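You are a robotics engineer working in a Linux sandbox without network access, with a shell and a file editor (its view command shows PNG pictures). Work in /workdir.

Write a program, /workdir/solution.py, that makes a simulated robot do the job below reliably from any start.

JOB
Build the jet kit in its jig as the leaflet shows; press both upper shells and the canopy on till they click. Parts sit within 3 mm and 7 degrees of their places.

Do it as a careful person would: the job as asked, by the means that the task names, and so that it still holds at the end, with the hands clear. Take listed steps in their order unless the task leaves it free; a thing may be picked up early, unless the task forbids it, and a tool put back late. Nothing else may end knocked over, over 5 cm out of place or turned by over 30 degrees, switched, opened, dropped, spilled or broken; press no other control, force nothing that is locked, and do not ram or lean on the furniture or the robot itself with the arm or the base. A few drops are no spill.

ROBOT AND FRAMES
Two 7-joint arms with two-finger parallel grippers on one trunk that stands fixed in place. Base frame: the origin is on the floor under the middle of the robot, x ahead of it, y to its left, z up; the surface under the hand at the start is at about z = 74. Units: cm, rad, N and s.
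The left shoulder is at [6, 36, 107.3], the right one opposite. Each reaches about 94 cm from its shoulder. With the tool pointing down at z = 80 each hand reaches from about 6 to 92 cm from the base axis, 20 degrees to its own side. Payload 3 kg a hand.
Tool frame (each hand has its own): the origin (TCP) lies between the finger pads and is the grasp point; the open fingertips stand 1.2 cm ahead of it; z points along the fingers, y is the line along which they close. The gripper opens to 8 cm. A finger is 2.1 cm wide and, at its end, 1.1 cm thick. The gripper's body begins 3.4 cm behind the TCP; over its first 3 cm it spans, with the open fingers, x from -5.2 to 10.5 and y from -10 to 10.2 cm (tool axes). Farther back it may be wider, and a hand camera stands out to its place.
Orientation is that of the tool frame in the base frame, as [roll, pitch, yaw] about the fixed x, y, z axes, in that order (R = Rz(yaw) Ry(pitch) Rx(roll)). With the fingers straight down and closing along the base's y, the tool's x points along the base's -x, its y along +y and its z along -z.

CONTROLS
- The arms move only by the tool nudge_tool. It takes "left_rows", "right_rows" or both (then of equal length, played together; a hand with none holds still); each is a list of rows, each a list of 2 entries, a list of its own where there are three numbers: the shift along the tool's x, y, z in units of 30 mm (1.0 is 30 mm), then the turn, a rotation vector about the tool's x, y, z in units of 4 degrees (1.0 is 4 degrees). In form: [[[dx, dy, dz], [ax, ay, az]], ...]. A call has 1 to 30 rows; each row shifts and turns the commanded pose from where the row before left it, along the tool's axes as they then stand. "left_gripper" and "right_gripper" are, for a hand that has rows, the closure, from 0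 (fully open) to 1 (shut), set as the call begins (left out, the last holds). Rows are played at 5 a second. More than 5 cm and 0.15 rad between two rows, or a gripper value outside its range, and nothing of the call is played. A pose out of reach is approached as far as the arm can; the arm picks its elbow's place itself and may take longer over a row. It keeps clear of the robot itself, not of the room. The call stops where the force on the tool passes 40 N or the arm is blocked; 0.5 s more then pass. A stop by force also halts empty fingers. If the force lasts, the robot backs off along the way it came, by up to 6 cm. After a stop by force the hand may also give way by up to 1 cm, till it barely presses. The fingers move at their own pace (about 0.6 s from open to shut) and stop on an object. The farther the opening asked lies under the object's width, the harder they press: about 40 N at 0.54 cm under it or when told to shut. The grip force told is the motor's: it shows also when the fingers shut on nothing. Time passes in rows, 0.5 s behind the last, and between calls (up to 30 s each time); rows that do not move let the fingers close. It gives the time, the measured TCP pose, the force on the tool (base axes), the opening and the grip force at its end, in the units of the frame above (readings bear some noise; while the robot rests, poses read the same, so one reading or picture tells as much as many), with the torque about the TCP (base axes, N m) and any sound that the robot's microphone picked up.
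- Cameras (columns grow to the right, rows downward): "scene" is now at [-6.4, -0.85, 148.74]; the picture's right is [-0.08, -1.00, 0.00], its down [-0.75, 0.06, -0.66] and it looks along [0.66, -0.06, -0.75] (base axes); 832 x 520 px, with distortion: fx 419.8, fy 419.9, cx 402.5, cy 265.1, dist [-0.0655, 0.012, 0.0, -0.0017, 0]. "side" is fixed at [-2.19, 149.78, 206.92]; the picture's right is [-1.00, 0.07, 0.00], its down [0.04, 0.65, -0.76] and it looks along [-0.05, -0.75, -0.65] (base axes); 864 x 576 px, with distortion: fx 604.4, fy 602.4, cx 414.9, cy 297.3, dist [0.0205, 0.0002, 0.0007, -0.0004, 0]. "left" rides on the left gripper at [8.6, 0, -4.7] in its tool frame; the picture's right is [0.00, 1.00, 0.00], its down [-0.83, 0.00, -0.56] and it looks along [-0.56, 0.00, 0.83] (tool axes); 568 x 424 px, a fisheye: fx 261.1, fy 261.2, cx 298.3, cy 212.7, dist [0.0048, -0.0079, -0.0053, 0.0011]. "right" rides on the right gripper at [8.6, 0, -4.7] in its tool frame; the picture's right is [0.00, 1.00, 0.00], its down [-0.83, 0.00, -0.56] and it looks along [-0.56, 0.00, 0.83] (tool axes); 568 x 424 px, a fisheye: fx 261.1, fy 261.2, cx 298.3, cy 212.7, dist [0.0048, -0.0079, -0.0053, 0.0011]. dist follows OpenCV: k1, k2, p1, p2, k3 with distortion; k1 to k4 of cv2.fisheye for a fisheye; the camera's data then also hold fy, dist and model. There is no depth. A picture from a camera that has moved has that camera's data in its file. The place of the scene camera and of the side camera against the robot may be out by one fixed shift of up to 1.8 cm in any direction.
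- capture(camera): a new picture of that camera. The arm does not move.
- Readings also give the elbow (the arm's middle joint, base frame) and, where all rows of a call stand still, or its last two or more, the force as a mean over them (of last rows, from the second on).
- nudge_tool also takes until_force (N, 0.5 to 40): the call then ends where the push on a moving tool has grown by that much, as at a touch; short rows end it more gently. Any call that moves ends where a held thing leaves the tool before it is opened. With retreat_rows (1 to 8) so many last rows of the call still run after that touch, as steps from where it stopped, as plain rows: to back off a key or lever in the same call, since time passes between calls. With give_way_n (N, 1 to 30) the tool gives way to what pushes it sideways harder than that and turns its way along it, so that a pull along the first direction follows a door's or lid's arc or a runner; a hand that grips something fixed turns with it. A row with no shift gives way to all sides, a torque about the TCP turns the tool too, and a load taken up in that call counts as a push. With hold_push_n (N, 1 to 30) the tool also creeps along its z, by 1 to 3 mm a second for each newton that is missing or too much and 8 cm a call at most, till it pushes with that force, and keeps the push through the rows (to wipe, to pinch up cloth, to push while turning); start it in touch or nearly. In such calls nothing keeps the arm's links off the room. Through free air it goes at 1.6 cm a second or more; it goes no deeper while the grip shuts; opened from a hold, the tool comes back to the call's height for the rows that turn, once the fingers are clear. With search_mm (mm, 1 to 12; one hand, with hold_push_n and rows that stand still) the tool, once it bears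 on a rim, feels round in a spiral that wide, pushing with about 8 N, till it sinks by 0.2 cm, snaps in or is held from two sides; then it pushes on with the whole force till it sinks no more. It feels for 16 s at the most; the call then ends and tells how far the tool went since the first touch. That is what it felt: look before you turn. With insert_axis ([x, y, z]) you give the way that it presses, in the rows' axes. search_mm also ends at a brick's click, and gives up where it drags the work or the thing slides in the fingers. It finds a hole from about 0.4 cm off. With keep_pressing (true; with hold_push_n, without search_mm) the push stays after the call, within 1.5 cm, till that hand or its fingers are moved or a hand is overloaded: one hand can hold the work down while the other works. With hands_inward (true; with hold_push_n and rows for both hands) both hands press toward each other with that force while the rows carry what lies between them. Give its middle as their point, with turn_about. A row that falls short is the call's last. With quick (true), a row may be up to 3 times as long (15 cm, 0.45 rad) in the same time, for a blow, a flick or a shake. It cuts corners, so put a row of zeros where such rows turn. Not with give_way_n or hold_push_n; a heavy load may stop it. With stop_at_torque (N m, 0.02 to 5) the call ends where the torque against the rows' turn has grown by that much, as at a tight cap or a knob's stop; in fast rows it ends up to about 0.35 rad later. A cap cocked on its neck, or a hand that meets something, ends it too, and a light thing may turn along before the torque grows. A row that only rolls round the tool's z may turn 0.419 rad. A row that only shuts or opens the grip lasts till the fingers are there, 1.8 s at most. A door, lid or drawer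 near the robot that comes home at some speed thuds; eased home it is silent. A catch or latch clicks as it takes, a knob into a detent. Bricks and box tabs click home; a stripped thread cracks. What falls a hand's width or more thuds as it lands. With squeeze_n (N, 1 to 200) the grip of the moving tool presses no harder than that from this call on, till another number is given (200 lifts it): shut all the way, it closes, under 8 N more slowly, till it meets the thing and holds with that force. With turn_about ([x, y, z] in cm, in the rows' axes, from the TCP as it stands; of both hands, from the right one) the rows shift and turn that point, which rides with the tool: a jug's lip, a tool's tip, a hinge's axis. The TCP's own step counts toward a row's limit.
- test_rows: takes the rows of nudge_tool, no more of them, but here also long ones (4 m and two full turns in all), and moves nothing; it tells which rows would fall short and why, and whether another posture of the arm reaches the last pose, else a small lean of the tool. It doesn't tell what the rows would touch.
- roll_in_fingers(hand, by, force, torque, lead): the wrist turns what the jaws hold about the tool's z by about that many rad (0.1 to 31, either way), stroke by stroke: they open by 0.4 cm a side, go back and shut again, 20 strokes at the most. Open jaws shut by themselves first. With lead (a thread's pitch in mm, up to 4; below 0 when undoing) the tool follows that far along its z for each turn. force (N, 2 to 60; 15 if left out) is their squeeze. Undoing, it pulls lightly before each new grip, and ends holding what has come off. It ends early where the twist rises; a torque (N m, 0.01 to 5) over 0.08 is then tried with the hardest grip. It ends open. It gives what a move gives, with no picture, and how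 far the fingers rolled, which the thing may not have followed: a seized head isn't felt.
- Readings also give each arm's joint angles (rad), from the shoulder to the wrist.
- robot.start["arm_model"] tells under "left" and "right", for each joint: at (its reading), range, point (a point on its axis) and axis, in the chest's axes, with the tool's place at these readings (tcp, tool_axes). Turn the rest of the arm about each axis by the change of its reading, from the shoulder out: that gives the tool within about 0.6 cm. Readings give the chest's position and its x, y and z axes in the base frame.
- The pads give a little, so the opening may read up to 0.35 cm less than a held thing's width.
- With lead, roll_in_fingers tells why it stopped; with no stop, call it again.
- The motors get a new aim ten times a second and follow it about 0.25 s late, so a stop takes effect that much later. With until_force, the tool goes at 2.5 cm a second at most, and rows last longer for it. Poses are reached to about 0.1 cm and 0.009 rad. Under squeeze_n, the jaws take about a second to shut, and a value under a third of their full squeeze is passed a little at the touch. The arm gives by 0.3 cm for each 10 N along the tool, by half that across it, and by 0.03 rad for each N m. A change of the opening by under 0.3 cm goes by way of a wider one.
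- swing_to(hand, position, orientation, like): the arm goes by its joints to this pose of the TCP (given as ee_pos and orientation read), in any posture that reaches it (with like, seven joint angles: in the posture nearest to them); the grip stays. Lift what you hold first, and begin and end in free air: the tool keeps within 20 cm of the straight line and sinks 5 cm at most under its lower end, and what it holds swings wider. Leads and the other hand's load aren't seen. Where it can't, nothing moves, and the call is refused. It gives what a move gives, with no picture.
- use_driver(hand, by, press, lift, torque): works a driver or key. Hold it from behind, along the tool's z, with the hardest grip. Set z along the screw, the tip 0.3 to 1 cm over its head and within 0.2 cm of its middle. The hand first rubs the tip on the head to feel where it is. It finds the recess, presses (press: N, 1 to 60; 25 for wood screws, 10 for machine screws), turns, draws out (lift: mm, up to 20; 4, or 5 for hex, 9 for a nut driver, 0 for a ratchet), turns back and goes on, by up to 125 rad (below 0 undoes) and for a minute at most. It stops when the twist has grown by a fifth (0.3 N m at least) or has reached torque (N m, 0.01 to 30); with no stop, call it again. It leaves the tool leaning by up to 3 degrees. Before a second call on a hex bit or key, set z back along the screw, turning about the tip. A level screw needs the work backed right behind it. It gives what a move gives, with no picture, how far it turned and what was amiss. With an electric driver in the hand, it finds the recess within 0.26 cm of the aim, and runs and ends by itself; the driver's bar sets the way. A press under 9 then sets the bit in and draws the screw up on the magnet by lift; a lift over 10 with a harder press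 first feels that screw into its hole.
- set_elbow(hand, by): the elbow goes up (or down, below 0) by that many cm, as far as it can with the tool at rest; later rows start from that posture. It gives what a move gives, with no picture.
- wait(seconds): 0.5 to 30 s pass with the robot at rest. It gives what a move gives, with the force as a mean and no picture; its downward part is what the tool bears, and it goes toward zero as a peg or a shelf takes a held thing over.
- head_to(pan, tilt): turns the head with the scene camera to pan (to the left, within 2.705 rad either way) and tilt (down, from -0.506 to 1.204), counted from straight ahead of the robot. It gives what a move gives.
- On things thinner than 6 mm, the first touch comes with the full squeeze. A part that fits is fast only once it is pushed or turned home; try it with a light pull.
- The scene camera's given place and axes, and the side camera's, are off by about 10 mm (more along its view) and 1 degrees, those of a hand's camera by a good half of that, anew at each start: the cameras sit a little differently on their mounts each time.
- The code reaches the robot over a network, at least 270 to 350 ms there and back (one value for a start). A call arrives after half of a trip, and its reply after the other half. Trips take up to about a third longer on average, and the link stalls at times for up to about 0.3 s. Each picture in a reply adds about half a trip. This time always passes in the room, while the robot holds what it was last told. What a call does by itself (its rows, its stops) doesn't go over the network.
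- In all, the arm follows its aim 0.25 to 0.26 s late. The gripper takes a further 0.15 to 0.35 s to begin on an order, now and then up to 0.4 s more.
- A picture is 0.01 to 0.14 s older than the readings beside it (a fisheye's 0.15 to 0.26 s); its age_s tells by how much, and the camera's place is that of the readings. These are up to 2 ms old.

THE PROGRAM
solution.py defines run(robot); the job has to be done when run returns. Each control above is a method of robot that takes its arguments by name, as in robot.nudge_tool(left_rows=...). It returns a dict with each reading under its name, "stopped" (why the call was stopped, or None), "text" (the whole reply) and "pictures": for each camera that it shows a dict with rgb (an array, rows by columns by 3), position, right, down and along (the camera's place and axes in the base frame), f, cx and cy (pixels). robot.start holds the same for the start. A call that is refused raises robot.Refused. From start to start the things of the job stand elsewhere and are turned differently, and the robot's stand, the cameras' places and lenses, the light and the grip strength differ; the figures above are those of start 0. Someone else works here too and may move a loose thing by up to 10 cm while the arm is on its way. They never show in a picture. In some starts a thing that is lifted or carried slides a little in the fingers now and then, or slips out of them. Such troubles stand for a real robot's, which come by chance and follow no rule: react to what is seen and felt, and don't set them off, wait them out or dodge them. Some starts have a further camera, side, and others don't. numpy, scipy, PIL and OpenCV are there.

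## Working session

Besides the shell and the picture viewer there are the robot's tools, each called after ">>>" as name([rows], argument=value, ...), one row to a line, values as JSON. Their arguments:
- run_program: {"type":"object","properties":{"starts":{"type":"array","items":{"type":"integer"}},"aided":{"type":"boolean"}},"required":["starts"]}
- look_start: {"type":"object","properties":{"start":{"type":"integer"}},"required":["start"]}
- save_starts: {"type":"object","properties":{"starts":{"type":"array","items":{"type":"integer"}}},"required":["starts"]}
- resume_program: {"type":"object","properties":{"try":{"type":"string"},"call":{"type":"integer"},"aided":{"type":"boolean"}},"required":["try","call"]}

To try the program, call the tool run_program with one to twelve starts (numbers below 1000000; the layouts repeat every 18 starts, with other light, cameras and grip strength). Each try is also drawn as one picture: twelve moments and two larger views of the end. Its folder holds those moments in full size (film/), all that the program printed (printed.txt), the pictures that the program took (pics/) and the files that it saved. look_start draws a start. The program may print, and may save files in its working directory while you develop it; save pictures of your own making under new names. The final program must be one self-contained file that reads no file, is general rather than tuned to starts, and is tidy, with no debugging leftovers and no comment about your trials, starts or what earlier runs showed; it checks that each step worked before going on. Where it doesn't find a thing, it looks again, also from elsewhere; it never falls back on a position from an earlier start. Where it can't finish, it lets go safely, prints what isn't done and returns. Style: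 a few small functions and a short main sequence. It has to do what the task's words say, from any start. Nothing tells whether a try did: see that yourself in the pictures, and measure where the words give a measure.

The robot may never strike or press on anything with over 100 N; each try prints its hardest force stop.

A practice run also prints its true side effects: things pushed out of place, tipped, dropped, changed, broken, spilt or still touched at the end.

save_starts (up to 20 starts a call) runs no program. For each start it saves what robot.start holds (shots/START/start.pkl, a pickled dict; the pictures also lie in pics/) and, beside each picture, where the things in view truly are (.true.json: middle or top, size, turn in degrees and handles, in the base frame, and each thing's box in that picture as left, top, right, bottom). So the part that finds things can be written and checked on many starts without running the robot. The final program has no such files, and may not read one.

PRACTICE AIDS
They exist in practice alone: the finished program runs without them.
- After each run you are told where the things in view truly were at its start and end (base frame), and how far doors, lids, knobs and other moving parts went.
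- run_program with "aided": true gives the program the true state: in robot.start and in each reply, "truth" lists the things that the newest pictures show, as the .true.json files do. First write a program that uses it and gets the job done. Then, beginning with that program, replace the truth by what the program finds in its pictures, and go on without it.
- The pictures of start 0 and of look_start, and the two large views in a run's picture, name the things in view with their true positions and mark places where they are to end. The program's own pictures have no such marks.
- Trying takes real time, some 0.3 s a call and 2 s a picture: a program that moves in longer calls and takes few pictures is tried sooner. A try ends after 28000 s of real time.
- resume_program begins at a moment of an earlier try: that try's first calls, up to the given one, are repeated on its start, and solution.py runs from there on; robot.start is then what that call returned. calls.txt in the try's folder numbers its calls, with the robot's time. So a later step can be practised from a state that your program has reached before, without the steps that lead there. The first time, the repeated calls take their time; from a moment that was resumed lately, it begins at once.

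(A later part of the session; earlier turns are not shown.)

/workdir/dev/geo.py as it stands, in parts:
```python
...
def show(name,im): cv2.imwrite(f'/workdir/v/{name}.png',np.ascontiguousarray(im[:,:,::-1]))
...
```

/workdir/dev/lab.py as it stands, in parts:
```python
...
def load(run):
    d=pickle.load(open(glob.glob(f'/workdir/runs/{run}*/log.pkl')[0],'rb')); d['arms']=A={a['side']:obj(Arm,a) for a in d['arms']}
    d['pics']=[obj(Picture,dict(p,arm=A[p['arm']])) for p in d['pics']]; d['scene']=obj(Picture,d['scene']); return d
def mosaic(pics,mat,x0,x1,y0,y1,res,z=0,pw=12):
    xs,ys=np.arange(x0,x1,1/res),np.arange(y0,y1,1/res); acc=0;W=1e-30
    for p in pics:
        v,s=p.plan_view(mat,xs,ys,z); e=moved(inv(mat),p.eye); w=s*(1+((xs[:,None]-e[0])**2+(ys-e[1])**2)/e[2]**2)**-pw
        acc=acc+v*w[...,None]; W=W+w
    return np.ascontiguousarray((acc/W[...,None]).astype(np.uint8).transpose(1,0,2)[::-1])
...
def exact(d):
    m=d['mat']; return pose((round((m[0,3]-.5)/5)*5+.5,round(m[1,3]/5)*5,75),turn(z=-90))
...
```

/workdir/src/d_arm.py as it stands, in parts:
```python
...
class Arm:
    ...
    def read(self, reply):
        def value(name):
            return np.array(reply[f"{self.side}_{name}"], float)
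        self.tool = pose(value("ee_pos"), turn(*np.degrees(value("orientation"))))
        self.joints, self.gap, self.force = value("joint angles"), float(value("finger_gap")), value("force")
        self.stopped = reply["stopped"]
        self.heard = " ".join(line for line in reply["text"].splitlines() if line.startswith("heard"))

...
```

```bash
cd /workdir; cat src/c_pic.py src/d_arm.py src/e_fit.py
```

```text
# ---------------------------------------------------------------- pictures

MAT_CORNERS = np.array([(-37.0, -17.0), (47.0, 17.0)])
MAT_THICKNESS = 1.0
TABLE_CORNERS = np.array([(-61.0, -20.8), (70.5, 40.0)])
GRID_CROSSING = np.array([1.0, .99])
GRID_PITCH = np.array([1.9905, 1.978])
GRID_HEIGHT = 0.045


def given_camera(shot):
    axes = np.column_stack([shot["right"], shot["down"], shot["along"]])
    return pose(shot["position"], Rotation.from_matrix(axes).as_matrix())


class Picture:
    """A picture and the camera that took it; a hand camera sits where its arm's calibration says."""

    def __init__(self, shot, arm=None):
        self.rgb, self.arm, self.given = shot["rgb"], arm, given_camera(shot)
        self.focal, self.centre = np.array([shot["f"], shot.get("fy", shot["f"])]), np.array([shot["cx"], shot["cy"]])
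        self.dist, self.fisheye = np.array(shot.get("dist", [0] * 5), float), shot.get("model") == "fisheye"
        if arm:
            self.tool, self.gap = self.given @ inv(arm.given_mount), arm.gap

    @property
    def camera(self):
        return self.tool @ self.arm.mount if self.arm else self.given

    @property
    def eye(self):
        return self.camera[:3, 3]

    def project(self, points):
        local, k = moved(inv(self.camera), points), self.dist
        across = np.hypot(local[..., 0], local[..., 1]) + 1e-9
        angle = np.arctan2(across, local[..., 2])
        if self.fisheye:
            radius = angle * np.polyval([k[3], k[2], k[1], k[0], 1], angle ** 2)
        else:
            radius = np.tan(np.minimum(angle, 1.0))
            radius = radius * np.polyval([k[4], k[1], k[0], 1], radius ** 2)
        return (self.centre + self.focal * local[..., :2] * (radius / across)[..., None]).astype(np.float32)

    def sample(self, image, pixels):
        flat = pixels.reshape(len(pixels), -1, 2).astype(np.float32)
        return cv2.remap(image, flat, None, cv2.INTER_LINEAR).reshape(pixels.shape[:-1] + image.shape[2:])

    def plan_view(self, frame, xs, ys, z=0.0):
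        """The picture as it lies on a level of a frame, indexed by x and y, and where it shows that level."""
        points = moved(frame, lattice(xs, ys, [z])[:, :, 0])
        pixels = self.project(points)
        return self.sample(self.rgb, pixels).astype(np.float32), self.shows(pixels)

    def shows(self, pixels):
        return self.sample(self.open_view, pixels) == 255

    @cached_property
    def open_view(self):
        """The pixels that show the room rather than the gripper or the rim of the lens."""
        mask = np.full(self.rgb.shape[:2], 255, np.uint8)
        if self.arm:
            mask[norm(lattice(*map(np.arange, mask.shape)) - self.centre[::-1], axis=-1) > self.focal[0]] = 0
            palm = [(2.2, y, -3.3) for y in np.linspace(-10, 10, 11)] + [(8, y, -9) for y in (10, -10)]
            cv2.fillPoly(mask, [self.project(moved(self.tool, palm)).round().astype(np.int32)], 0)
            mask[int(self.project(moved(self.tool, palm[5]))[1]):] = 0
            for low, high in finger_boxes(self.gap):
                pixels = self.project(moved(self.tool, box_corners(low, high)))
                cv2.fillConvexPoly(mask, cv2.convexHull(pixels.round().astype(np.int32)), 0)
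        return cv2.erode(mask, np.ones((5, 5), np.uint8), borderValue=0)

    @cached_property
    def plain(self):
        """The picture with the mat's thin grid lines taken out."""
        opened = cv2.morphologyEx(self.rgb, cv2.MORPH_OPEN, cv2.getStructuringElement(cv2.MORPH_ELLIPSE, (5, 5)))
        on_mat = cv2.erode(is_mat(opened).astype(np.uint8), np.ones((3, 3), np.uint8))
        return np.where(on_mat[..., None] > 0, opened, self.rgb)


def within(corners, points, margin=0.0):
    return ((points[..., :2] > corners[0] + margin) & (points[..., :2] < corners[1] - margin)).all(-1)


def lighting(picture, mat):
    """What to add to a picture's log colours so that mat and table look as they do under a standard light."""
    eye, span = moved(inv(mat), picture.eye), np.arange(-25, 25, .7)
    spots = lattice(eye[0] + span, eye[1] + span)
    view, shown = picture.plan_view(mat, eye[0] + span, eye[1] + span, -.3)
    on_mat = shown & within(MAT_CORNERS, spots, 1) & is_mat(view)
    on_table = shown & within(TABLE_CORNERS, spots, 1) & ~within(MAT_CORNERS, spots, -1) & (spots[..., 1] < 19)
    ratios = np.vstack([(57, 88, 78) / (view[on_mat] + 2), (170, 160, 144) / (view[on_table] + 2)])
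    return np.median(np.log(ratios), axis=0) if len(ratios) > 20 else np.zeros(3)


def tones(rgb, light):
    """Log brightness and two log colour ratios under the standard light."""
    red, green, blue = np.moveaxis(np.log(rgb.astype(np.float32) + 2) + np.float32(light), -1, 0)
    return np.stack([(red + green + blue) / 3, red - green, blue - green], -1)


def box_corners(low, high):
    return np.array(list(itertools.product(*zip(low, high))))


def finger_boxes(gap):
    """Both fingers as boxes in the tool's frame."""
    steps = ((1.25, .3, 0, 1.12), (.3, -.6, 0, 1.4), (-.6, -1.4, .05, 1.9), (-1.4, -3.4, .7, 2.7))
    return [((-1.05, min(ends), back), (1.05, max(ends), front)) for front, back, inner, outer in steps
            for ends in np.outer((-1, 1), (gap / 2 + inner, gap / 2 + outer))]


def is_mat(rgb):
    red, green, blue = np.moveaxis(rgb.astype(np.float32), -1, 0)
    return (green > 1.2 * red + 3) & (green > .9 * blue) & (blue > 1.05 * red)


def mat_outline(pictures, guess, cell):
    """The frame of the mat, from the green in a plan view about a guessed frame."""
    xs, ys = np.arange(-75, 85, cell), np.arange(-55, 55, cell)
    green, seen = np.zeros((2, len(xs), len(ys)), np.float32)
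    for picture in pictures:
        view, shown = picture.plan_view(guess, xs, ys)
        green += is_mat(cv2.blur(view, (3, 3))) & shown
        seen += shown
    mask = cv2.morphologyEx((green > .5 * seen).astype(np.uint8), cv2.MORPH_OPEN, np.ones((3, 3)))
    mask = cv2.morphologyEx(mask, cv2.MORPH_CLOSE, np.ones((int(3 / cell) | 1,) * 2))
    outlines = cv2.findContours(mask, cv2.RETR_EXTERNAL, cv2.CHAIN_APPROX_NONE)[0]
    if not outlines:
        return None
    corners = cv2.boxPoints(cv2.minAreaRect(max(outlines, key=cv2.contourArea)))[:, ::-1] * cell + (xs[0], ys[0])
    short, long = sorted(np.diff(corners[:3], axis=0), key=norm)
    if np.abs(np.array([norm(long), norm(short)]) / np.ptp(MAT_CORNERS, axis=0) - 1).max() > .15:
        return None
    middle = pose((*corners.mean(0), 0), turn(z=np.degrees(np.arctan(long[1] / long[0]))))
    return guess @ middle @ pose((*-MAT_CORNERS.mean(0), 0))


def grid_marks(picture, mat, per_cm=16):
    """Rays (in the camera's axes) to points on the mat's grid lines, and the mat axis that each line crosses."""
    eye = moved(inv(mat), picture.eye)
    span = np.arange(-.8, .8, 1 / per_cm / eye[2]) * eye[2]
    view, shown = picture.plan_view(mat, eye[0] + span, eye[1] + span, GRID_HEIGHT)
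    green, level = (is_mat(cv2.blur(view, (9, 9))) & shown).astype(np.uint8), np.log(view.mean(2) + 10)
    points, crossed = [], []
    for axis, (plain, image) in enumerate([(green.T, level.T), (green, level)]):
        plain = cv2.erode(plain, np.ones((21, 9), np.uint8), borderValue=0)[::per_cm] > 0
        image = cv2.blur(image, (1, 17))[::per_cm]
        ridge = cv2.GaussianBlur(image, (9, 1), 1) - cv2.GaussianBlur(image, (21, 1), 3)
        row, column = np.nonzero(plain & (ridge > .012) & (ridge == cv2.dilate(ridge, np.ones((1, 25)))))
        before, at, after = (ridge[row, column + k] for k in (-1, 0, 1))
        across, along = span[column] + (before - after) / (before - 2 * at + after) / 2 / per_cm, span[row * per_cm]
        points.append(np.c_[(along, across) if axis else (across, along)] + eye[:2])
        crossed += [axis] * len(row)
    points = np.c_[np.vstack(points), np.full(len(crossed), GRID_HEIGHT)]
    return unit(moved(inv(picture.camera) @ mat, points)), np.array(crossed, int)


def grid_equations(pictures, marks, mat):
    """For all marks: where they fall across their lines, and how that varies with the mount and the mat."""
    rows = []
    for picture, (rays, axis) in zip(pictures, marks):
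        camera, each = inv(mat) @ picture.camera, np.arange(len(axis))
        rays = rays @ camera[:3, :3].T
        reach = rays * ((GRID_HEIGHT - camera[2, 3]) / rays[:, 2])[:, None]
        hits, across = camera[:3, 3] + reach, np.eye(3)[axis]
        slope = across - np.outer(rays[each, axis] / rays[:, 2], UP)
        pixel = norm(reach, axis=1) * norm(slope, axis=1) / picture.focal[0]
        rows.append(np.c_[axis, hits[each, axis], pixel, slope @ camera[:3, :3], np.cross(reach, slope) @ camera[:3, :3],
                          -across[:, :2], -np.cross(hits, across)[:, 2]])
    rows = np.vstack(rows)
    return rows[:, 0].astype(int), rows[:, 1], rows[:, 2], rows[:, 3:]


def calibrate(arm, pictures, mat):
    """Correct a hand camera's mount till the grid lines in all its pictures agree; gives the grid's frame."""
    marks = [grid_marks(picture, mat) for picture in pictures]
    axis, place, _, slope = (column[::5] for column in grid_equations(pictures, marks, mat))
    if len(axis) < 100:
        raise Trouble("the mat's grid cannot be seen")
    shifts = lattice(np.arange(-2, 2.1, .25), np.arange(-2, 2.1, .25), np.arange(-3, 3.1, .3)).reshape(-1, 3)
    phases = np.array([[np.exp(2j * np.pi / GRID_PITCH[k] * (place + slope[:, :3] @ shift)[axis == k]).mean()
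                        for k in (0, 1)] for shift in shifts])
    best = np.abs(phases).sum(1).argmax()
    arm.mount = arm.mount @ pose(shifts[best])
    grid = mat @ pose((*np.angle(phases[best]) / 2 / np.pi * GRID_PITCH, 0))
    for count, spread in enumerate([5, 4, 3, 2, 1.5, 1, .7, .5, .5, .5, .5]):
        if count == 7:
            marks = [grid_marks(picture, grid) for picture in pictures]
        axis, place, pixel, slope = grid_equations(pictures, marks, grid)
        miss = ((place / GRID_PITCH[axis] + .5) % 1 - .5) * GRID_PITCH[axis] / pixel
        weight = (1 + (miss / spread) ** 2) ** -.5
        step = -np.linalg.lstsq(slope * (weight / pixel)[:, None], miss * weight, rcond=None)[0]
        arm.mount, grid = arm.mount @ twist(step[:6]), grid @ twist([*step[6:8], 0, 0, 0, step[8]])
    if np.median(np.abs(miss)) > .6:
        raise Trouble(f"the {arm.side} camera does not agree with the mat's grid")
    return grid


# ---------------------------------------------------------------- arms

STILL = [[0, 0, 0], [0, 0, 0]]
FULL_OPENING = 8.0


class Arm:
    """One arm with its gripper and its hand camera."""

    def __init__(self, robot, side):
        self.robot, self.side = robot, side
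        self.model = {key: np.array(value, float) for key, value in robot.start["arm_model"][side].items()}
        self.chest = pose(robot.start["chest position"], np.transpose(robot.start["chest axes"]))
        self.shoulder = moved(self.chest, self.model["point"][0])
        self.read(robot.start)
        self.aim = self.tool
        self.given_mount = inv(self.tool) @ given_camera(robot.start["pictures"][side])
        self.mount = self.given_mount

    def read(self, reply):
        def value(name):
            return np.array(reply[f"{self.side}_{name}"], float)
        self.tool = pose(value("ee_pos"), turn(*np.degrees(value("orientation"))))
        self.joints, self.gap, self.force = value("joint angles"), float(value("finger_gap")), value("force")
        self.stopped = reply["stopped"]
        self.heard = " ".join(line for line in reply["text"].splitlines() if line.startswith("heard"))

    def chain(self, joints):
        """Tool poses, joint points and joint axes for rows of joint angles."""
        frames, points, axes = np.tile(self.chest, (len(joints), 1, 1)), [], []
        for axis, point, angle in zip(unit(self.model["axis"]), self.model["point"], (joints - self.model["at"]).T):
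            points.append(frames[:, :3] @ np.r_[point, 1])
            axes.append(frames[:, :3, :3] @ axis)
            step = np.tile(np.eye(4), (len(joints), 1, 1))
            step[:, :3, :3] = Rotation.from_rotvec(angle[:, None] * axis).as_matrix()
            step[:, :3, 3] = point - step[:, :3, :3] @ point
            frames = frames @ step
        return frames @ pose(self.model["tcp"], self.model["tool_axes"].T), np.stack(points, 1), np.stack(axes, 1)

    def postures(self, tools):
        """Elbow-up joint angles for tool poses, and how strained each is (infinite if out of reach)."""
        tools = np.array(tools)
        low, high = self.model["range"].T + [[.15], [-.15]]
        low[3] = .7
        out = tools[:, :3, 3] - 21 * tools[:, :3, 2] - self.shoulder
        joints = np.tile([0, .4, 0, 1.7, 0, 1, (low[6] + high[6]) / 2], (len(tools), 1))
        joints[:, 0] = np.arctan2(out[:, 1], out[:, 0]) * self.model["axis"][0, 2]
        now, _, axes = self.chain(joints)
        joints[:, 6] += dot(axes[:, 6], Rotation.from_matrix(tools[:, :3, :3] @ now[:, :3, :3].mT).as_rotvec())
        upright = np.diag([0, 0, .02, 0, .002, 0, 0])
        for damping in np.geomspace(100, .01, 14):
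            joints = np.clip(joints, low, high)
            now, points, axes = self.chain(joints)
            error = np.c_[tools[:, :3, 3] - now[:, :3, 3],
                          30 * Rotation.from_matrix(tools[:, :3, :3] @ now[:, :3, :3].mT).as_rotvec()]
            slope = np.concatenate([np.cross(axes, now[:, None, :3, 3] - points), 30 * axes], 2)
            step = np.linalg.solve(slope @ slope.mT + upright + damping * np.eye(7),
                                   slope @ error[..., None] - (joints @ upright)[..., None])[..., 0]
            joints = joints + np.clip(step, -.4, .4)
        room = np.minimum(joints - low, high - joints)
        strain = (np.clip(1 - room / .4, 0, None) ** 2).sum(1) + .3 * joints[:, 2] ** 2
        return joints, np.where((norm(error, axis=1) < .05) & (room.min(1) > -.01), strain, np.inf)

    def play(self, rows, opening=None, **options):
        if opening is not None:
            options[f"{self.side}_gripper"] = float(np.clip(1 - opening / FULL_OPENING, 0, 1))
        self.read(self.robot.nudge_tool(**{f"{self.side}_rows": rows}, **options))

    def follow(self, path, rest=1, **options):
        """Take the tool through these poses, a row each; False if it was stopped on the way."""
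        steps = [difference(a, b) for a, b in zip([self.aim] + path, path)]
        rows = [[(step[:3] / 3).tolist(), (np.degrees(step[3:]) / 4).tolist()] for step in steps] + [STILL] * rest
        for first in range(0, len(rows), 30):
            self.play(rows[first:first + 30], **options)
            if self.stopped:
                break
        lag = difference(path[-1], self.tool)
        arrived = not self.stopped and norm(lag[:3]) < .7 and norm(lag[3:]) < .04
        self.aim = self.tool if self.stopped else path[-1]
        return arrived

    def glide(self, target, stride=4.0, **options):
        step = difference(self.aim, target)
        count = int(max(norm(step[:3]) / stride, norm(step[3:]) / .13)) + 1
        return self.follow(between(self.aim, target, count), **options)

    def swing(self, target):
        """Go by the joints to a pose in free air."""
        (joints,), _ = self.postures([target])
        try:
            self.read(self.robot.swing_to(hand=self.side, position=target[:3, 3].tolist(), like=joints.tolist(),
                                          orientation=Rotation.from_matrix(target[:3, :3]).as_euler("xyz").tolist()))
        except self.robot.Refused:
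            return False
        self.aim = self.tool if self.stopped else target
        return not self.stopped

    def picture(self):
        return Picture(self.robot.capture(camera=self.side)["pictures"][self.side], self)


# ---------------------------------------------------------------- matching shapes to pictures

NOTHING = np.zeros((0, 3, 3))


def in_sight(points, shape, where, picture, others):
    """Which points of a shape the picture shows; others are triangles of things that may be in the way."""
    seen = picture.shows(picture.project(moved(where, points))) if len(points) else np.zeros(0, bool)
    eye, others = moved(inv(where), picture.eye), moved(inv(where), others)
    seen[seen] = ~hidden(points[seen], eye, np.concatenate([shape.triangles, others]))
    return seen


def visible_edges(shape, where, picture, others):
    """Edge points in sight, about three pixels apart, and how surely each shows as an edge."""
    eye = moved(inv(where), picture.eye)
    contour = shape.outline(eye)
    offsets = shape.edges - eye
    pixels = shape.lengths * norm(np.cross(shape.along, unit(offsets)), axis=1) / norm(offsets, axis=1) * picture.focal[0]
    chosen = np.flatnonzero(np.diff(np.cumsum(pixels * (contour | shape.sharp)) // 3, prepend=0))
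    chosen = chosen[in_sight(shape.edges[chosen], shape, where, picture, others)]
    return chosen, np.where(contour[chosen], 1, .6)


def edges_beside(picture, points, along, reach):
    """Across each edge point: pixels per cm of shift, and the offsets and strengths of the picture's edges."""
    pixels = picture.project(points[:, None] + np.vstack([np.zeros(3), .05 * np.eye(3)]))
    slope = (pixels[:, 1:] - pixels[:, :1]) / .05
    tangent = unit(np.einsum("ni,nij->nj", along, slope))
    normal, steps = tangent[:, ::-1] * (-1, 1), np.arange(-reach - 1, reach + 1.1, .5)
    line = pixels[:, :1] + normal[:, None] * steps[:, None]
    profile = sum(picture.sample(picture.plain, line + k * tangent[:, None]).astype(np.float32) for k in (-1, 0, 1)) / 3
    change = norm(profile[:, 2:] - profile[:, :-2], axis=2) / (profile.mean((1, 2))[:, None] + 25)
    before, at, after = change[:, :-2], change[:, 1:-1], change[:, 2:]
    peak = (at >= before) & (at > after)
    offsets = steps[2:-2] + peak * .25 * (before - after) / np.minimum(before - 2 * at + after, -1e-9)
    return dot(slope, normal[:, None]), offsets, peak * at ** 2 / (at ** 2 + .12 ** 2)


def refine(shape, guess, pictures, spread, axes=np.eye(3), reaches=(7, 4, 2), others=NOTHING):
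    """Move a shape till its edges lie on those in the pictures; gives the pose and the share of edges found.

    spread says how far the guess may be out along (cm) and about (degrees) the given axes.
    """
    where, total, support = guess, np.zeros(6), 0
    stiffness = np.diag(4 / np.r_[spread[:3], np.radians(spread[3:])] ** 2)
    for reach in reaches:
        pivot, parts = pose(moved(where, shape.centre), axes), []
        for picture in pictures:
            chosen, weight = visible_edges(shape, where, picture, others)
            if len(chosen):
                points = moved(where, shape.edges[chosen])
                slope, offsets, strength = edges_beside(picture, points, shape.along[chosen] @ where[:3, :3].T, reach)
                parts.append((np.c_[slope @ axes, np.cross(points - pivot[:3, 3], slope) @ axes], offsets, strength, weight))
        if not parts:
            return guess, 0
        slope, offsets, strength, weight = map(np.concatenate, zip(*parts))
        step = np.zeros(6)
        for blur in np.geomspace(.45 * reach, .7, 8):
            pull = strength * np.exp(-.5 * ((offsets - (slope @ step)[:, None]) / blur) ** 2)
            found = pull.sum(1)
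            weighted = slope.T * weight / (found + .15)
            step = np.linalg.solve(weighted * found @ slope + stiffness, weighted @ dot(pull, offsets) - stiffness @ total)
        where, total = pivot @ twist(step) @ inv(pivot) @ where, total + step
        support = np.average(np.minimum(found, 1), weights=weight)
    return where, support
```

```bash
cd /workdir; cat dev/lab.py; cat /tmp/x.py; cat dev/x0.py
```

```text
import sys,glob,pickle,time,json,os
sys.path.insert(0,'/workdir/dev')
for _f in sorted(glob.glob('/workdir/src/[a-y]_*.py')): exec(compile(open(_f).read(),_f,'exec'))
from geo import show,grid,ruler,bright
np.set_printoptions(precision=2,suppress=True,linewidth=170)
def obj(cls,d):
    o=cls.__new__(cls); o.__dict__.update(d); return o
def load(run):
    d=pickle.load(open(glob.glob(f'/workdir/runs/{run}*/log.pkl')[0],'rb')); d['arms']=A={a['side']:obj(Arm,a) for a in d['arms']}
    d['pics']=[obj(Picture,dict(p,arm=A[p['arm']])) for p in d['pics']]; d['scene']=obj(Picture,d['scene']); return d
def mosaic(pics,mat,x0,x1,y0,y1,res,z=0,pw=12):
    xs,ys=np.arange(x0,x1,1/res),np.arange(y0,y1,1/res); acc=0;W=1e-30
    for p in pics:
        v,s=p.plan_view(mat,xs,ys,z); e=moved(inv(mat),p.eye); w=s*(1+((xs[:,None]-e[0])**2+(ys-e[1])**2)/e[2]**2)**-pw
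        acc=acc+v*w[...,None]; W=W+w
    return np.ascontiguousarray((acc/W[...,None]).astype(np.uint8).transpose(1,0,2)[::-1])
NAME={'nose ballast':'ballast','cockpit tub':'tub','ejection seat':'seat','air intake':'intake','spar carrier':'spar','tailplane':'tailplane'}
def crop(p,c,w,res,T=None,shape=None,others=None,gamma=.75):
    c=np.array(c,float); d=unit(c-p.eye); ex=unit(np.cross(p.camera[:3,1],d)); ey=np.cross(d,ex); F=pose(c,np.c_[ey,ex,-d]); g=(np.arange(int(w*res))+.5)/res-w/2
    im=np.ascontiguousarray(bright(cv2.remap(p.rgb,p.project(moved(F,lattice(g,g,[0])[:,:,0])),None,cv2.INTER_CUBIC),gamma))
    if T is not None:
        i,_=visible_edges(shape,T,p,NOTHING if others is None else others); X=moved(T,shape.edges[i])-p.eye; Y=X*(norm(c-p.eye)/(X@d))[:,None]
        for u,v in zip((Y@ex+w/2)*res-.5,(Y@ey+w/2)*res-.5):
            if 0<=u<len(im)-1 and 0<=v<len(im)-1: im[int(v):int(v)+2,int(u):int(u)+2]=(255,0,255)
    return im
def rpy(T): return Rotation.from_matrix(T[:3,:3]).as_euler('xyz',degrees=True)
def true_pose(t):
    s=SHAPES[NAME[t['name']]]; R=turn(z=t['yaw']); return pose(np.array(t['centre'])-R@((s.corners.min(0)+s.corners.max(0))/2),R)
def groups(d):
    G={}
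    for p in d['pics']:
        if p.tag!='s': G.setdefault(id(p.tag),(p.tag,[]))[1].append(p)
    return list(G.values())
RUNS=(18,19,21,22,24,25,27,28,31,35)
def old(p):
    C=p.camera; return dict(rgb=p.rgb,position=C[:3,3],right=C[:3,0],down=C[:3,1],along=C[:3,2],f=p.focal[0],fy=p.focal[1],cx=p.centre[0],cy=p.centre[1],dist=p.dist,model='fisheye',gap=p.gap)
def multifit(build,par,inst,dof=(0,1,5),its=2,step=.15):
    """inst: [(T,pics)]; joint fit of the dimensions over all instances"""
    import mesh as M
    names=list(par); par=dict(par); inst=[[T,[old(p) for p in P]] for T,P in inst]; dof=list(dof); k=len(dof)
    for R in (4,3,2,2)[-its-1:]:
        me=M.Mesh(build(**par),step); dP=[me.pts(np.vstack([v for v,f in build(**{**par,n:par[n]+.01})]))-me.P for n in names]; rows=[]
        for j,(T,L) in enumerate(inst):
            for p in L:
                i,sil=me.visible(moved(inv(T),p['position'])); X=moved(T,me.P[i]); ok=M.free(p,M.proj(p,X)); i=i[ok];X=X[ok]
                if len(i)<3: continue
                uv,n,g,d,G,sc=M.profiles(p,X,me.T[i]@T[:3,:3].T,R); gl=g@T[:3,:3]; J=np.zeros((len(i),len(names)+k*len(inst)))
                J[:,:len(names)]=np.stack([(gl*q[i]).sum(1)*100 for q in dP],1); J[:,len(names)+k*j:][:,:k]=np.c_[gl,np.cross(me.P[i],gl)][:,dof]
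                rows.append((J,*M.peaks(G,d),np.minimum(sc*me.len[i]/3,1)))
        J,D,S,w=map(np.concatenate,zip(*rows)); x,H,sup=M.solve(J,D,S,w,np.eye(J.shape[1])*100,np.geomspace(R*.45,.6,8))
        for n,v in zip(names,x): par[n]+=v
        for j,it in enumerate(inst): e=np.zeros(6); e[dof]=x[len(names)+k*j:][:k]; it[0]=it[0]@twist(e)
    sd=np.sqrt(np.diag(inv(H+np.eye(len(H))))); print(len(inst),'sup %.2f'%sup,', '.join(f'{n}={par[n]:.2f}'+('?' if s>.015 else '') for n,s in zip(names,sd)))
    return par,[T for T,_ in inst]
LAID=[('engine',(11.17,-11,1.0)),('engine',(20.97,-11,1.0)),('nozzle',(27.84,-12.47,1.1)),('nozzle',(33.64,-12.47,1.1)),('fin',(41.28,-8.15,0)),('fin',(41.28,-12.95,0)),('starboard wing',(39.83,.5,1.74)),('port wing',(29.83,13,1.74)),('nose cone',(-15.5,-13.03,1.72)),('hull',(0,0,0))]
def exact(d):
    m=d['mat']; return pose((round((m[0,3]-.5)/5)*5+.5,round(m[1,3]/5)*5,75),turn(z=-90))
def nearby(P,c,r=19): return [p for p in P if norm((p.eye-c)[:2])<r and p.shows(p.project(np.array([c])))[0]]

import pickle,time
np.set_printoptions(precision=3,suppress=True,linewidth=160)
def viewing(a,eye,point,spin=None):
    S=[(s,p) for s in range(0,360,15) for p in(0,18,34)]
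    Ts=[]
    for s,p in S:
        R=turn(z=s)@turn(y=p)@FINGERS_DOWN; Ts.append(pose(eye-R@a.mount[:3,3],R))
    d=unit(np.array([moved(inv(T@a.mount),point) for T in Ts]))
    off=(np.degrees(np.arcsin(d[:,0]))/45)**2+((np.degrees(np.arctan2(d[:,1],d[:,2]))+17)/20)**2
    k=np.nonzero(off<1)[0]; q,s=a.postures([Ts[i] for i in k])
    c=s+off[k]+(np.abs(q-a.joints).sum(1) if spin is None else np.abs((np.array(S)[k,0]-spin+180)%360-180)/30)
    i=c.argmin(); return (Ts[k[i]],np.abs(q[i]-a.joints).max()) if np.isfinite(c[i]) else (None,0)
def run(robot):
    t0=time.process_time()
    arms=[Arm(robot,s) for s in('left','right')]
    def park(a):
        if a.aim[2,3]<95: a.glide(shifted(a.aim,UP*6))
        if not a.swing(pose(a.shoulder+(36,0,30),turn(y=30)@turn(y=180)@turn(z=0)@turn(y=-60))): print('park',a.side,a.stopped)
    for a in arms: park(a)
    r=robot.capture(camera='scene'); scene=Picture(r['pictures']['scene']); truth=r.get('truth')
    mat=mat_outline([scene],pose((62,0,75),turn(z=-90)),.4)
    pics=[]
    for a,cols in zip(arms,((-44,-27,-10),(41,24,7))):
        n=0
        for k,y in enumerate((-15,0,15)):
            for x in cols[::(1,-1)[k%2]]:
                T,_=viewing(a,moved(mat,(x,y,23)),moved(mat,(x,y,0)),(-30+n*26)*(-1 if a.side=='left' else 1)); n+=1
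                if T is None or not a.swing(T): print('no',a.side,x,y); continue
                a.glide(T); pics.append(a.picture()); pics[-1].tag='s'
        park(a)
    mat=mat_outline(pics,mat,.3); o=''
    for a in arms:
        g,m=calibrate(a,[p for p in pics if p.arm is a],mat); d=difference(a.given_mount,a.mount); o+=f'{d[:3].round(1)} {g[:2,3].round(2)} {m:.2f} '
    mat=mat_outline(pics,mat,.3); print(o,mat[:2,3].round(1))
    todo=[t for t in truth if t['name'].split()[-1] in('ballast','tub','seat','intake','carrier','tailplane')]
    def hand(t):
        c=np.array(t['centre']); r=[norm((c-a.shoulder)[:2]) for a in arms]; i=int(np.argmin(r)); return arms[i if r[i]>30 else 1-i]
    for a in arms:
        for t in sorted([t for t in todo if hand(t) is a],key=lambda t:t['centre'][1]):
            c=np.array(t['centre']); n=0
            for off in[(0,0,14.5),(-9,3,13.5),(0,-9,13.5),(3,9,13.5),(9,0,13.5)]:
                T,far=viewing(a,np.array([c[0],c[1],76])+off,c)
                if T is None: continue
                if far>.7 or norm(T[:3,3]-a.aim[:3,3])>20:
                    if a.aim[2,3]<89: a.glide(shifted(a.aim,UP*6))
                    if not a.swing(shifted(T,UP*6)): print('noswing'); continue
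                if not a.glide(T): print('short',a.stopped,T[:3,3].round(),a.tool[:3,3].round()); a.aim=a.tool if not a.stopped and 0 else a.aim
                pics.append(a.picture()); pics[-1].tag=t; n+=1
                if n==3: break
        park(a)
    for a in arms: a.robot=None
    pickle.dump(dict(pics=[dict(vars(p),arm=p.arm.side) for p in pics],scene=vars(scene),arms=[vars(a) for a in arms],mat=mat,truth=truth),open('log.pkl','wb'))
def Tm(p,R=None,yaw=0):
    T=np.eye(4); T[:3,:3]=rz(yaw) if R is None else R; T[:3,3]=p; return T
def txt(r): return r['text'].split('time_s')[0][:260].replace('\n',' ')
def travel(b,h,T,up=90):
    p0,R0=b.cmd[h]
    if p0[2]<up-.5: b.go(h,[p0[0],p0[1],up],settle=0)
    p=T[:3,3]
    assert b.swing(h,[p[0],p[1],max(up,p[2])],T[:3,:3])
def exact(b,h,p,n=4,tol=.03):
    for i in range(n):
        e=b.pose(h)[0]-p
        if np.linalg.norm(e[:2])<tol: break
        b.go(h,b.cmd[h][0]-e,settle=1)
    return b.pose(h)[0]-p
def truth(b,h,name):
    r=b.call('capture',camera=h); return [(t['centre'],t['yaw'],t['tilt']) for t in r['truth'] if t['name']==name]
def grasp(p,yaw=0,lean=0,roll=0): return Tm(p,rz(yaw)@ry(lean)@rx(roll)@DOWN)
def pick(b,h,T,gap,sq=200):
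    travel(b,h,T); p=T[:3,3]
    b.go(h,p+[0,0,3],grip=1-gap/8); b.go(h,p,step=1); e=exact(b,h,p)
    r=b.go(h,b.cmd[h][0],grip=1,squeeze_n=sq,settle=5); M=Tm(*b.pose(h))
    print('pick',e,'gap',r[h+'_finger_gap'],r[h+'_grasp_force'],r[h+'_force'],txt(r)); b.go(h,p+[0,0,4],step=2); return M
import sys; sys.path.insert(0,'/workdir/dev')
J=Tm([65.5,0,75],yaw=-90)
def view(b,h,t,d,az,tilt,tag=''):
    R=rz(az)@ry(34.2-tilt)@DOWN; p=np.array(t,float)-d*(R@CAMR)[:,2]-R@CAMP
    travel(b,h,Tm(p,R)); b.go(h,p); return b.snap(h,tag)
def use(b,h):
    o='left' if h=='right' else 'right'; s=1 if o=='left' else -1
    if abs(b.cmd[o][0][1]-50*s)>1: travel(b,o,Tm([35,50*s,100],DOWN))
def snd(r): return ' SOUND:'+str(r.get('sound')) if r.get('sound') else (' '+txt(r) if 'click' in r['text'] else '')
def insert(b,h,D,ax,eng,force=4,back=2.5):
    ax=np.array(ax,float); p=D[:3,3]; travel(b,h,Tm(p-ax*(eng+back),D[:3,:3]),92); b.go(h,p-ax*(eng+back),step=3)
    b.snap(h,'held'); u=np.cross(ax,[1,0,0] if abs(ax[0])<.5 else [0,1,0]); v=np.cross(ax,u)
    for off in[(0,0),(1,0),(0,1),(-1,0),(0,-1),(1,1),(-1,1),(-1,-1),(1,-1)]:
        q=p-ax*(eng+.25)+.14*(off[0]*u+off[1]*v); b.go(h,q,step=1)
        for i in range(4):
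            e=b.pose(h)[0]-q; e-=ax*(e@ax)
            if np.linalg.norm(e)<.035: break
            b.go(h,b.cmd[h][0]-e,settle=1)
        r=b.go(h,b.cmd[h][0]+ax*(eng+.8),step=.15,until_force=force,settle=0); d=b.pose(h)[0]-p
        print('  try',off,J[:3,:3].T@d,snd(r))
        if -d@ax<min(.22,eng*.6) or 'snap' in snd(r): return
        b.go(h,b.cmd[h][0]-ax*(eng+.25+d@ax),settle=0)
def push(b,h,ax,f,far=1.5):
    p=b.pose(h)[0]; r=b.go(h,b.cmd[h][0]+np.array(ax)*far,step=.1,until_force=f,settle=0); print('  push',f,b.pose(h)[0]-p,r[h+'_force'],snd(r))
def release(b,h,more=.5,out=(0,0,4)):
    g=b.last[h+'_finger_gap']; r=b.go(h,b.cmd[h][0],grip=max(0,1-(g+more)/8),settle=4); print('  open',r[h+'_finger_gap'],r[h+'_force'],snd(r))
    r=b.go(h,b.cmd[h][0]+out,step=1)
def report(b,h,name,p):
    T=truth(b,h,name)
    for c,y,t in T:
        if np.linalg.norm(np.array(c)-p)<7: print('  true',(np.linalg.inv(J)@[*c,1])[:3],y,t)
def job(b,h,name,P,G,gap,D,eng,ax=(0,0,-1),sq=15,after=None,**k):
    use(b,h); print(name,'call',len(CALLS)); pick(b,h,P@G,gap,sq); D=J@D@G
    insert(b,h,D,ax,eng,**k)
    if after: after()
    release(b,h); report(b,h,name,D[:3,3])
CALLS=[]
_c=Bot.call
def _call(s,name,**k): CALLS.append(name); return _c(s,name,**k)
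Bot.call=_call
def resume(robot):
    b=Bot(robot); b.model=pickle.load(open('/workdir/shots/0/start.pkl','rb'))['arm_model']; return b
def press(b,h,p,f,R=None):
    p=(J@[*p,1])[:3]; R=rz(-90)@DOWN if R is None else R
    b.go(h,b.cmd[h][0],grip=1,squeeze_n=15); travel(b,h,Tm(p+[0,0,4],R)); b.go(h,p+[0,0,1.25+.8]); push(b,h,(0,0,-1),f,2.5); print('  tip z',b.pose(h)[0][2]-75-1.25); b.go(h,p+[0,0,5])
def probe(b,h,p,ax,eng,offs,force=3):
    ax=np.array(ax,float); out=[]
    for off in offs:
        q=p-ax*(eng+.2)+J[:3,:3]@off; b.go(h,q,step=.7)
        for i in range(4):
            e=b.pose(h)[0]-q; e-=ax*(e@ax)
            if np.linalg.norm(e)<.035: break
            b.go(h,b.cmd[h][0]-e,settle=1)
        r=b.go(h,b.cmd[h][0]+ax*(eng+.8),step=.15,until_force=force,settle=0); d=J[:3,:3].T@(b.pose(h)[0]-p); out.append(d)
        print('  try',off,d,snd(r)); b.go(h,b.cmd[h][0]+ax*(d@J[:3,:3].T@-ax-eng-.2),settle=0)
    return out
def snd(r):
    t=r['text']; l=[x for x in t.split('\n') if any(w in x for w in('lick','ound','thud','heard'))]
    return ' '.join(l)
def creep(b,h,ax,fmax,n=25,ds=.15):
    p=b.pose(h)[0]; ax=np.array(ax,float); o=[]
    for i in range(n):
        v=b.cmd[h][1].T@ax*ds/3; r=b.call('nudge_tool',**{h+'_rows':[[v.tolist(),[0,0,0]],Z,Z]}); b.cmd[h]=(b.cmd[h][0]+ax*ds,b.cmd[h][1])
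        f=-ax@r[h+'_mean force'] if h+'_mean force' in r else 0; o.append(f'{(b.pose(h)[0]-p)@ax:.2f}/{f:.0f}{snd(r)}')
        if f>fmax or r['stopped'] or snd(r): break
    print('  creep',' '.join(o),b.pose(h)[0]-p)
def insert(b,h,D,ax,eng,force=3,back=2.5,hold=4,err=(0,0,0),ok=.2):
    ax=np.array(ax,float); p=D[:3,3]; R=D[:3,:3]
    if np.linalg.norm(b.cmd[h][0]-p)>4: travel(b,h,Tm(p-ax*(eng+back),R),92); b.go(h,p-ax*(eng+back),step=3)
    b.snap(h,'held'); u=np.cross(ax,[1,0,0] if abs(ax[0])<.5 else [0,1,0]); v=np.cross(ax,u)
    q=p-ax*(eng+.25)+J[:3,:3]@err; b.go(h,q,step=1)
    for i in range(4):
        e=b.pose(h)[0]-q; e-=ax*(e@ax)
        if np.linalg.norm(e)<.035: break
        b.go(h,b.cmd[h][0]-e,settle=1)
    for k in range(3):
        r=b.go(h,b.cmd[h][0]+ax*(-(b.pose(h)[0]-p)@ax+.6),step=.15,until_force=force,settle=0); d=b.pose(h)[0]-p
        print('  touch',J[:3,:3].T@d,snd(r))
        if -d@ax<ok or 'snap' in snd(r): return
        for amp in(.15,.25,.35,.45):
            t=np.linspace(0,1,21); pts=amp*(np.sin(4*np.pi*t)[:,None]*u+np.sin(2*np.pi*t)[:,None]*v)
            rows=[[(R.T@s/3).tolist(),[0,0,0]] for s in np.diff(pts,axis=0)]
            kw={} if (R.T@ax)[2]>.999 else dict(insert_axis=(R.T@ax).tolist())
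            r=b.call('nudge_tool',**{h+'_rows':rows},hold_push_n=hold,**kw); b.cmd[h]=(b.pose(h)[0],R); d2=b.pose(h)[0]-p
            print('   rub',amp,J[:3,:3].T@d2,r[h+'_force'],round(b.dt,1),snd(r),txt(r))
            if -d2@ax<ok or 'snap' in snd(r): return
            if (d2-d)@ax>.15: break
        else: raise SystemExit('no')
def release(b,h,more=.5,out=(0,0,4)):
    g=b.last[h+'_finger_gap']; r=b.call('nudge_tool',**{h+'_rows':[Z]*4,h+'_gripper':max(0,1-(g+more)/8)}); print('  open',r[h+'_finger_gap'],r[h+'_force'],snd(r))
    r=b.go(h,b.cmd[h][0]+out,step=1)
def sidelook(b,h,c,az,tilt=70,d=13):
    o='left' if h=='right' else 'right'; view(b,o,c,d,az,tilt,'side'); use(b,h)
```

```bash
cd /workdir; cat > /tmp/t.py <<'E'
exec(open('/workdir/dev/lab.py').read())
ims=[]
for r in (21,24):
    d=load(f'022_start{r}'); P=[p for p in d['pics'] if p.tag=='s']
    ims.append(mosaic(P,exact(d),-62,52,-24,28,13,0.5))
show('a',np.vstack(ims))
E
python3 /tmp/t.py; ls runs; ls shots; ls start0/pics
```

```text
002_start6
003_start3
004_start7
005_start10
005_start15
006_start10
006_start15
007_start10
007_start12
008_start12
009_start0
010_start0
011_start0
012_start0
013_start0
014_start0
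015_start0
016_start0
017_start0
018_start0
019_start0
020_start0
021_start28
021_start32
022_start18
022_start19
022_start21
022_start22
022_start24
022_start25
022_start27
022_start28
022_start31
022_start35
0
1
10
11
12
13
14
15
16
17
2
3
4
5
6
7
8
9
000_left.json
000_left.png
000_right.json
000_right.png
000_scene.json
000_scene.png
000_side.json
000_side.png
```

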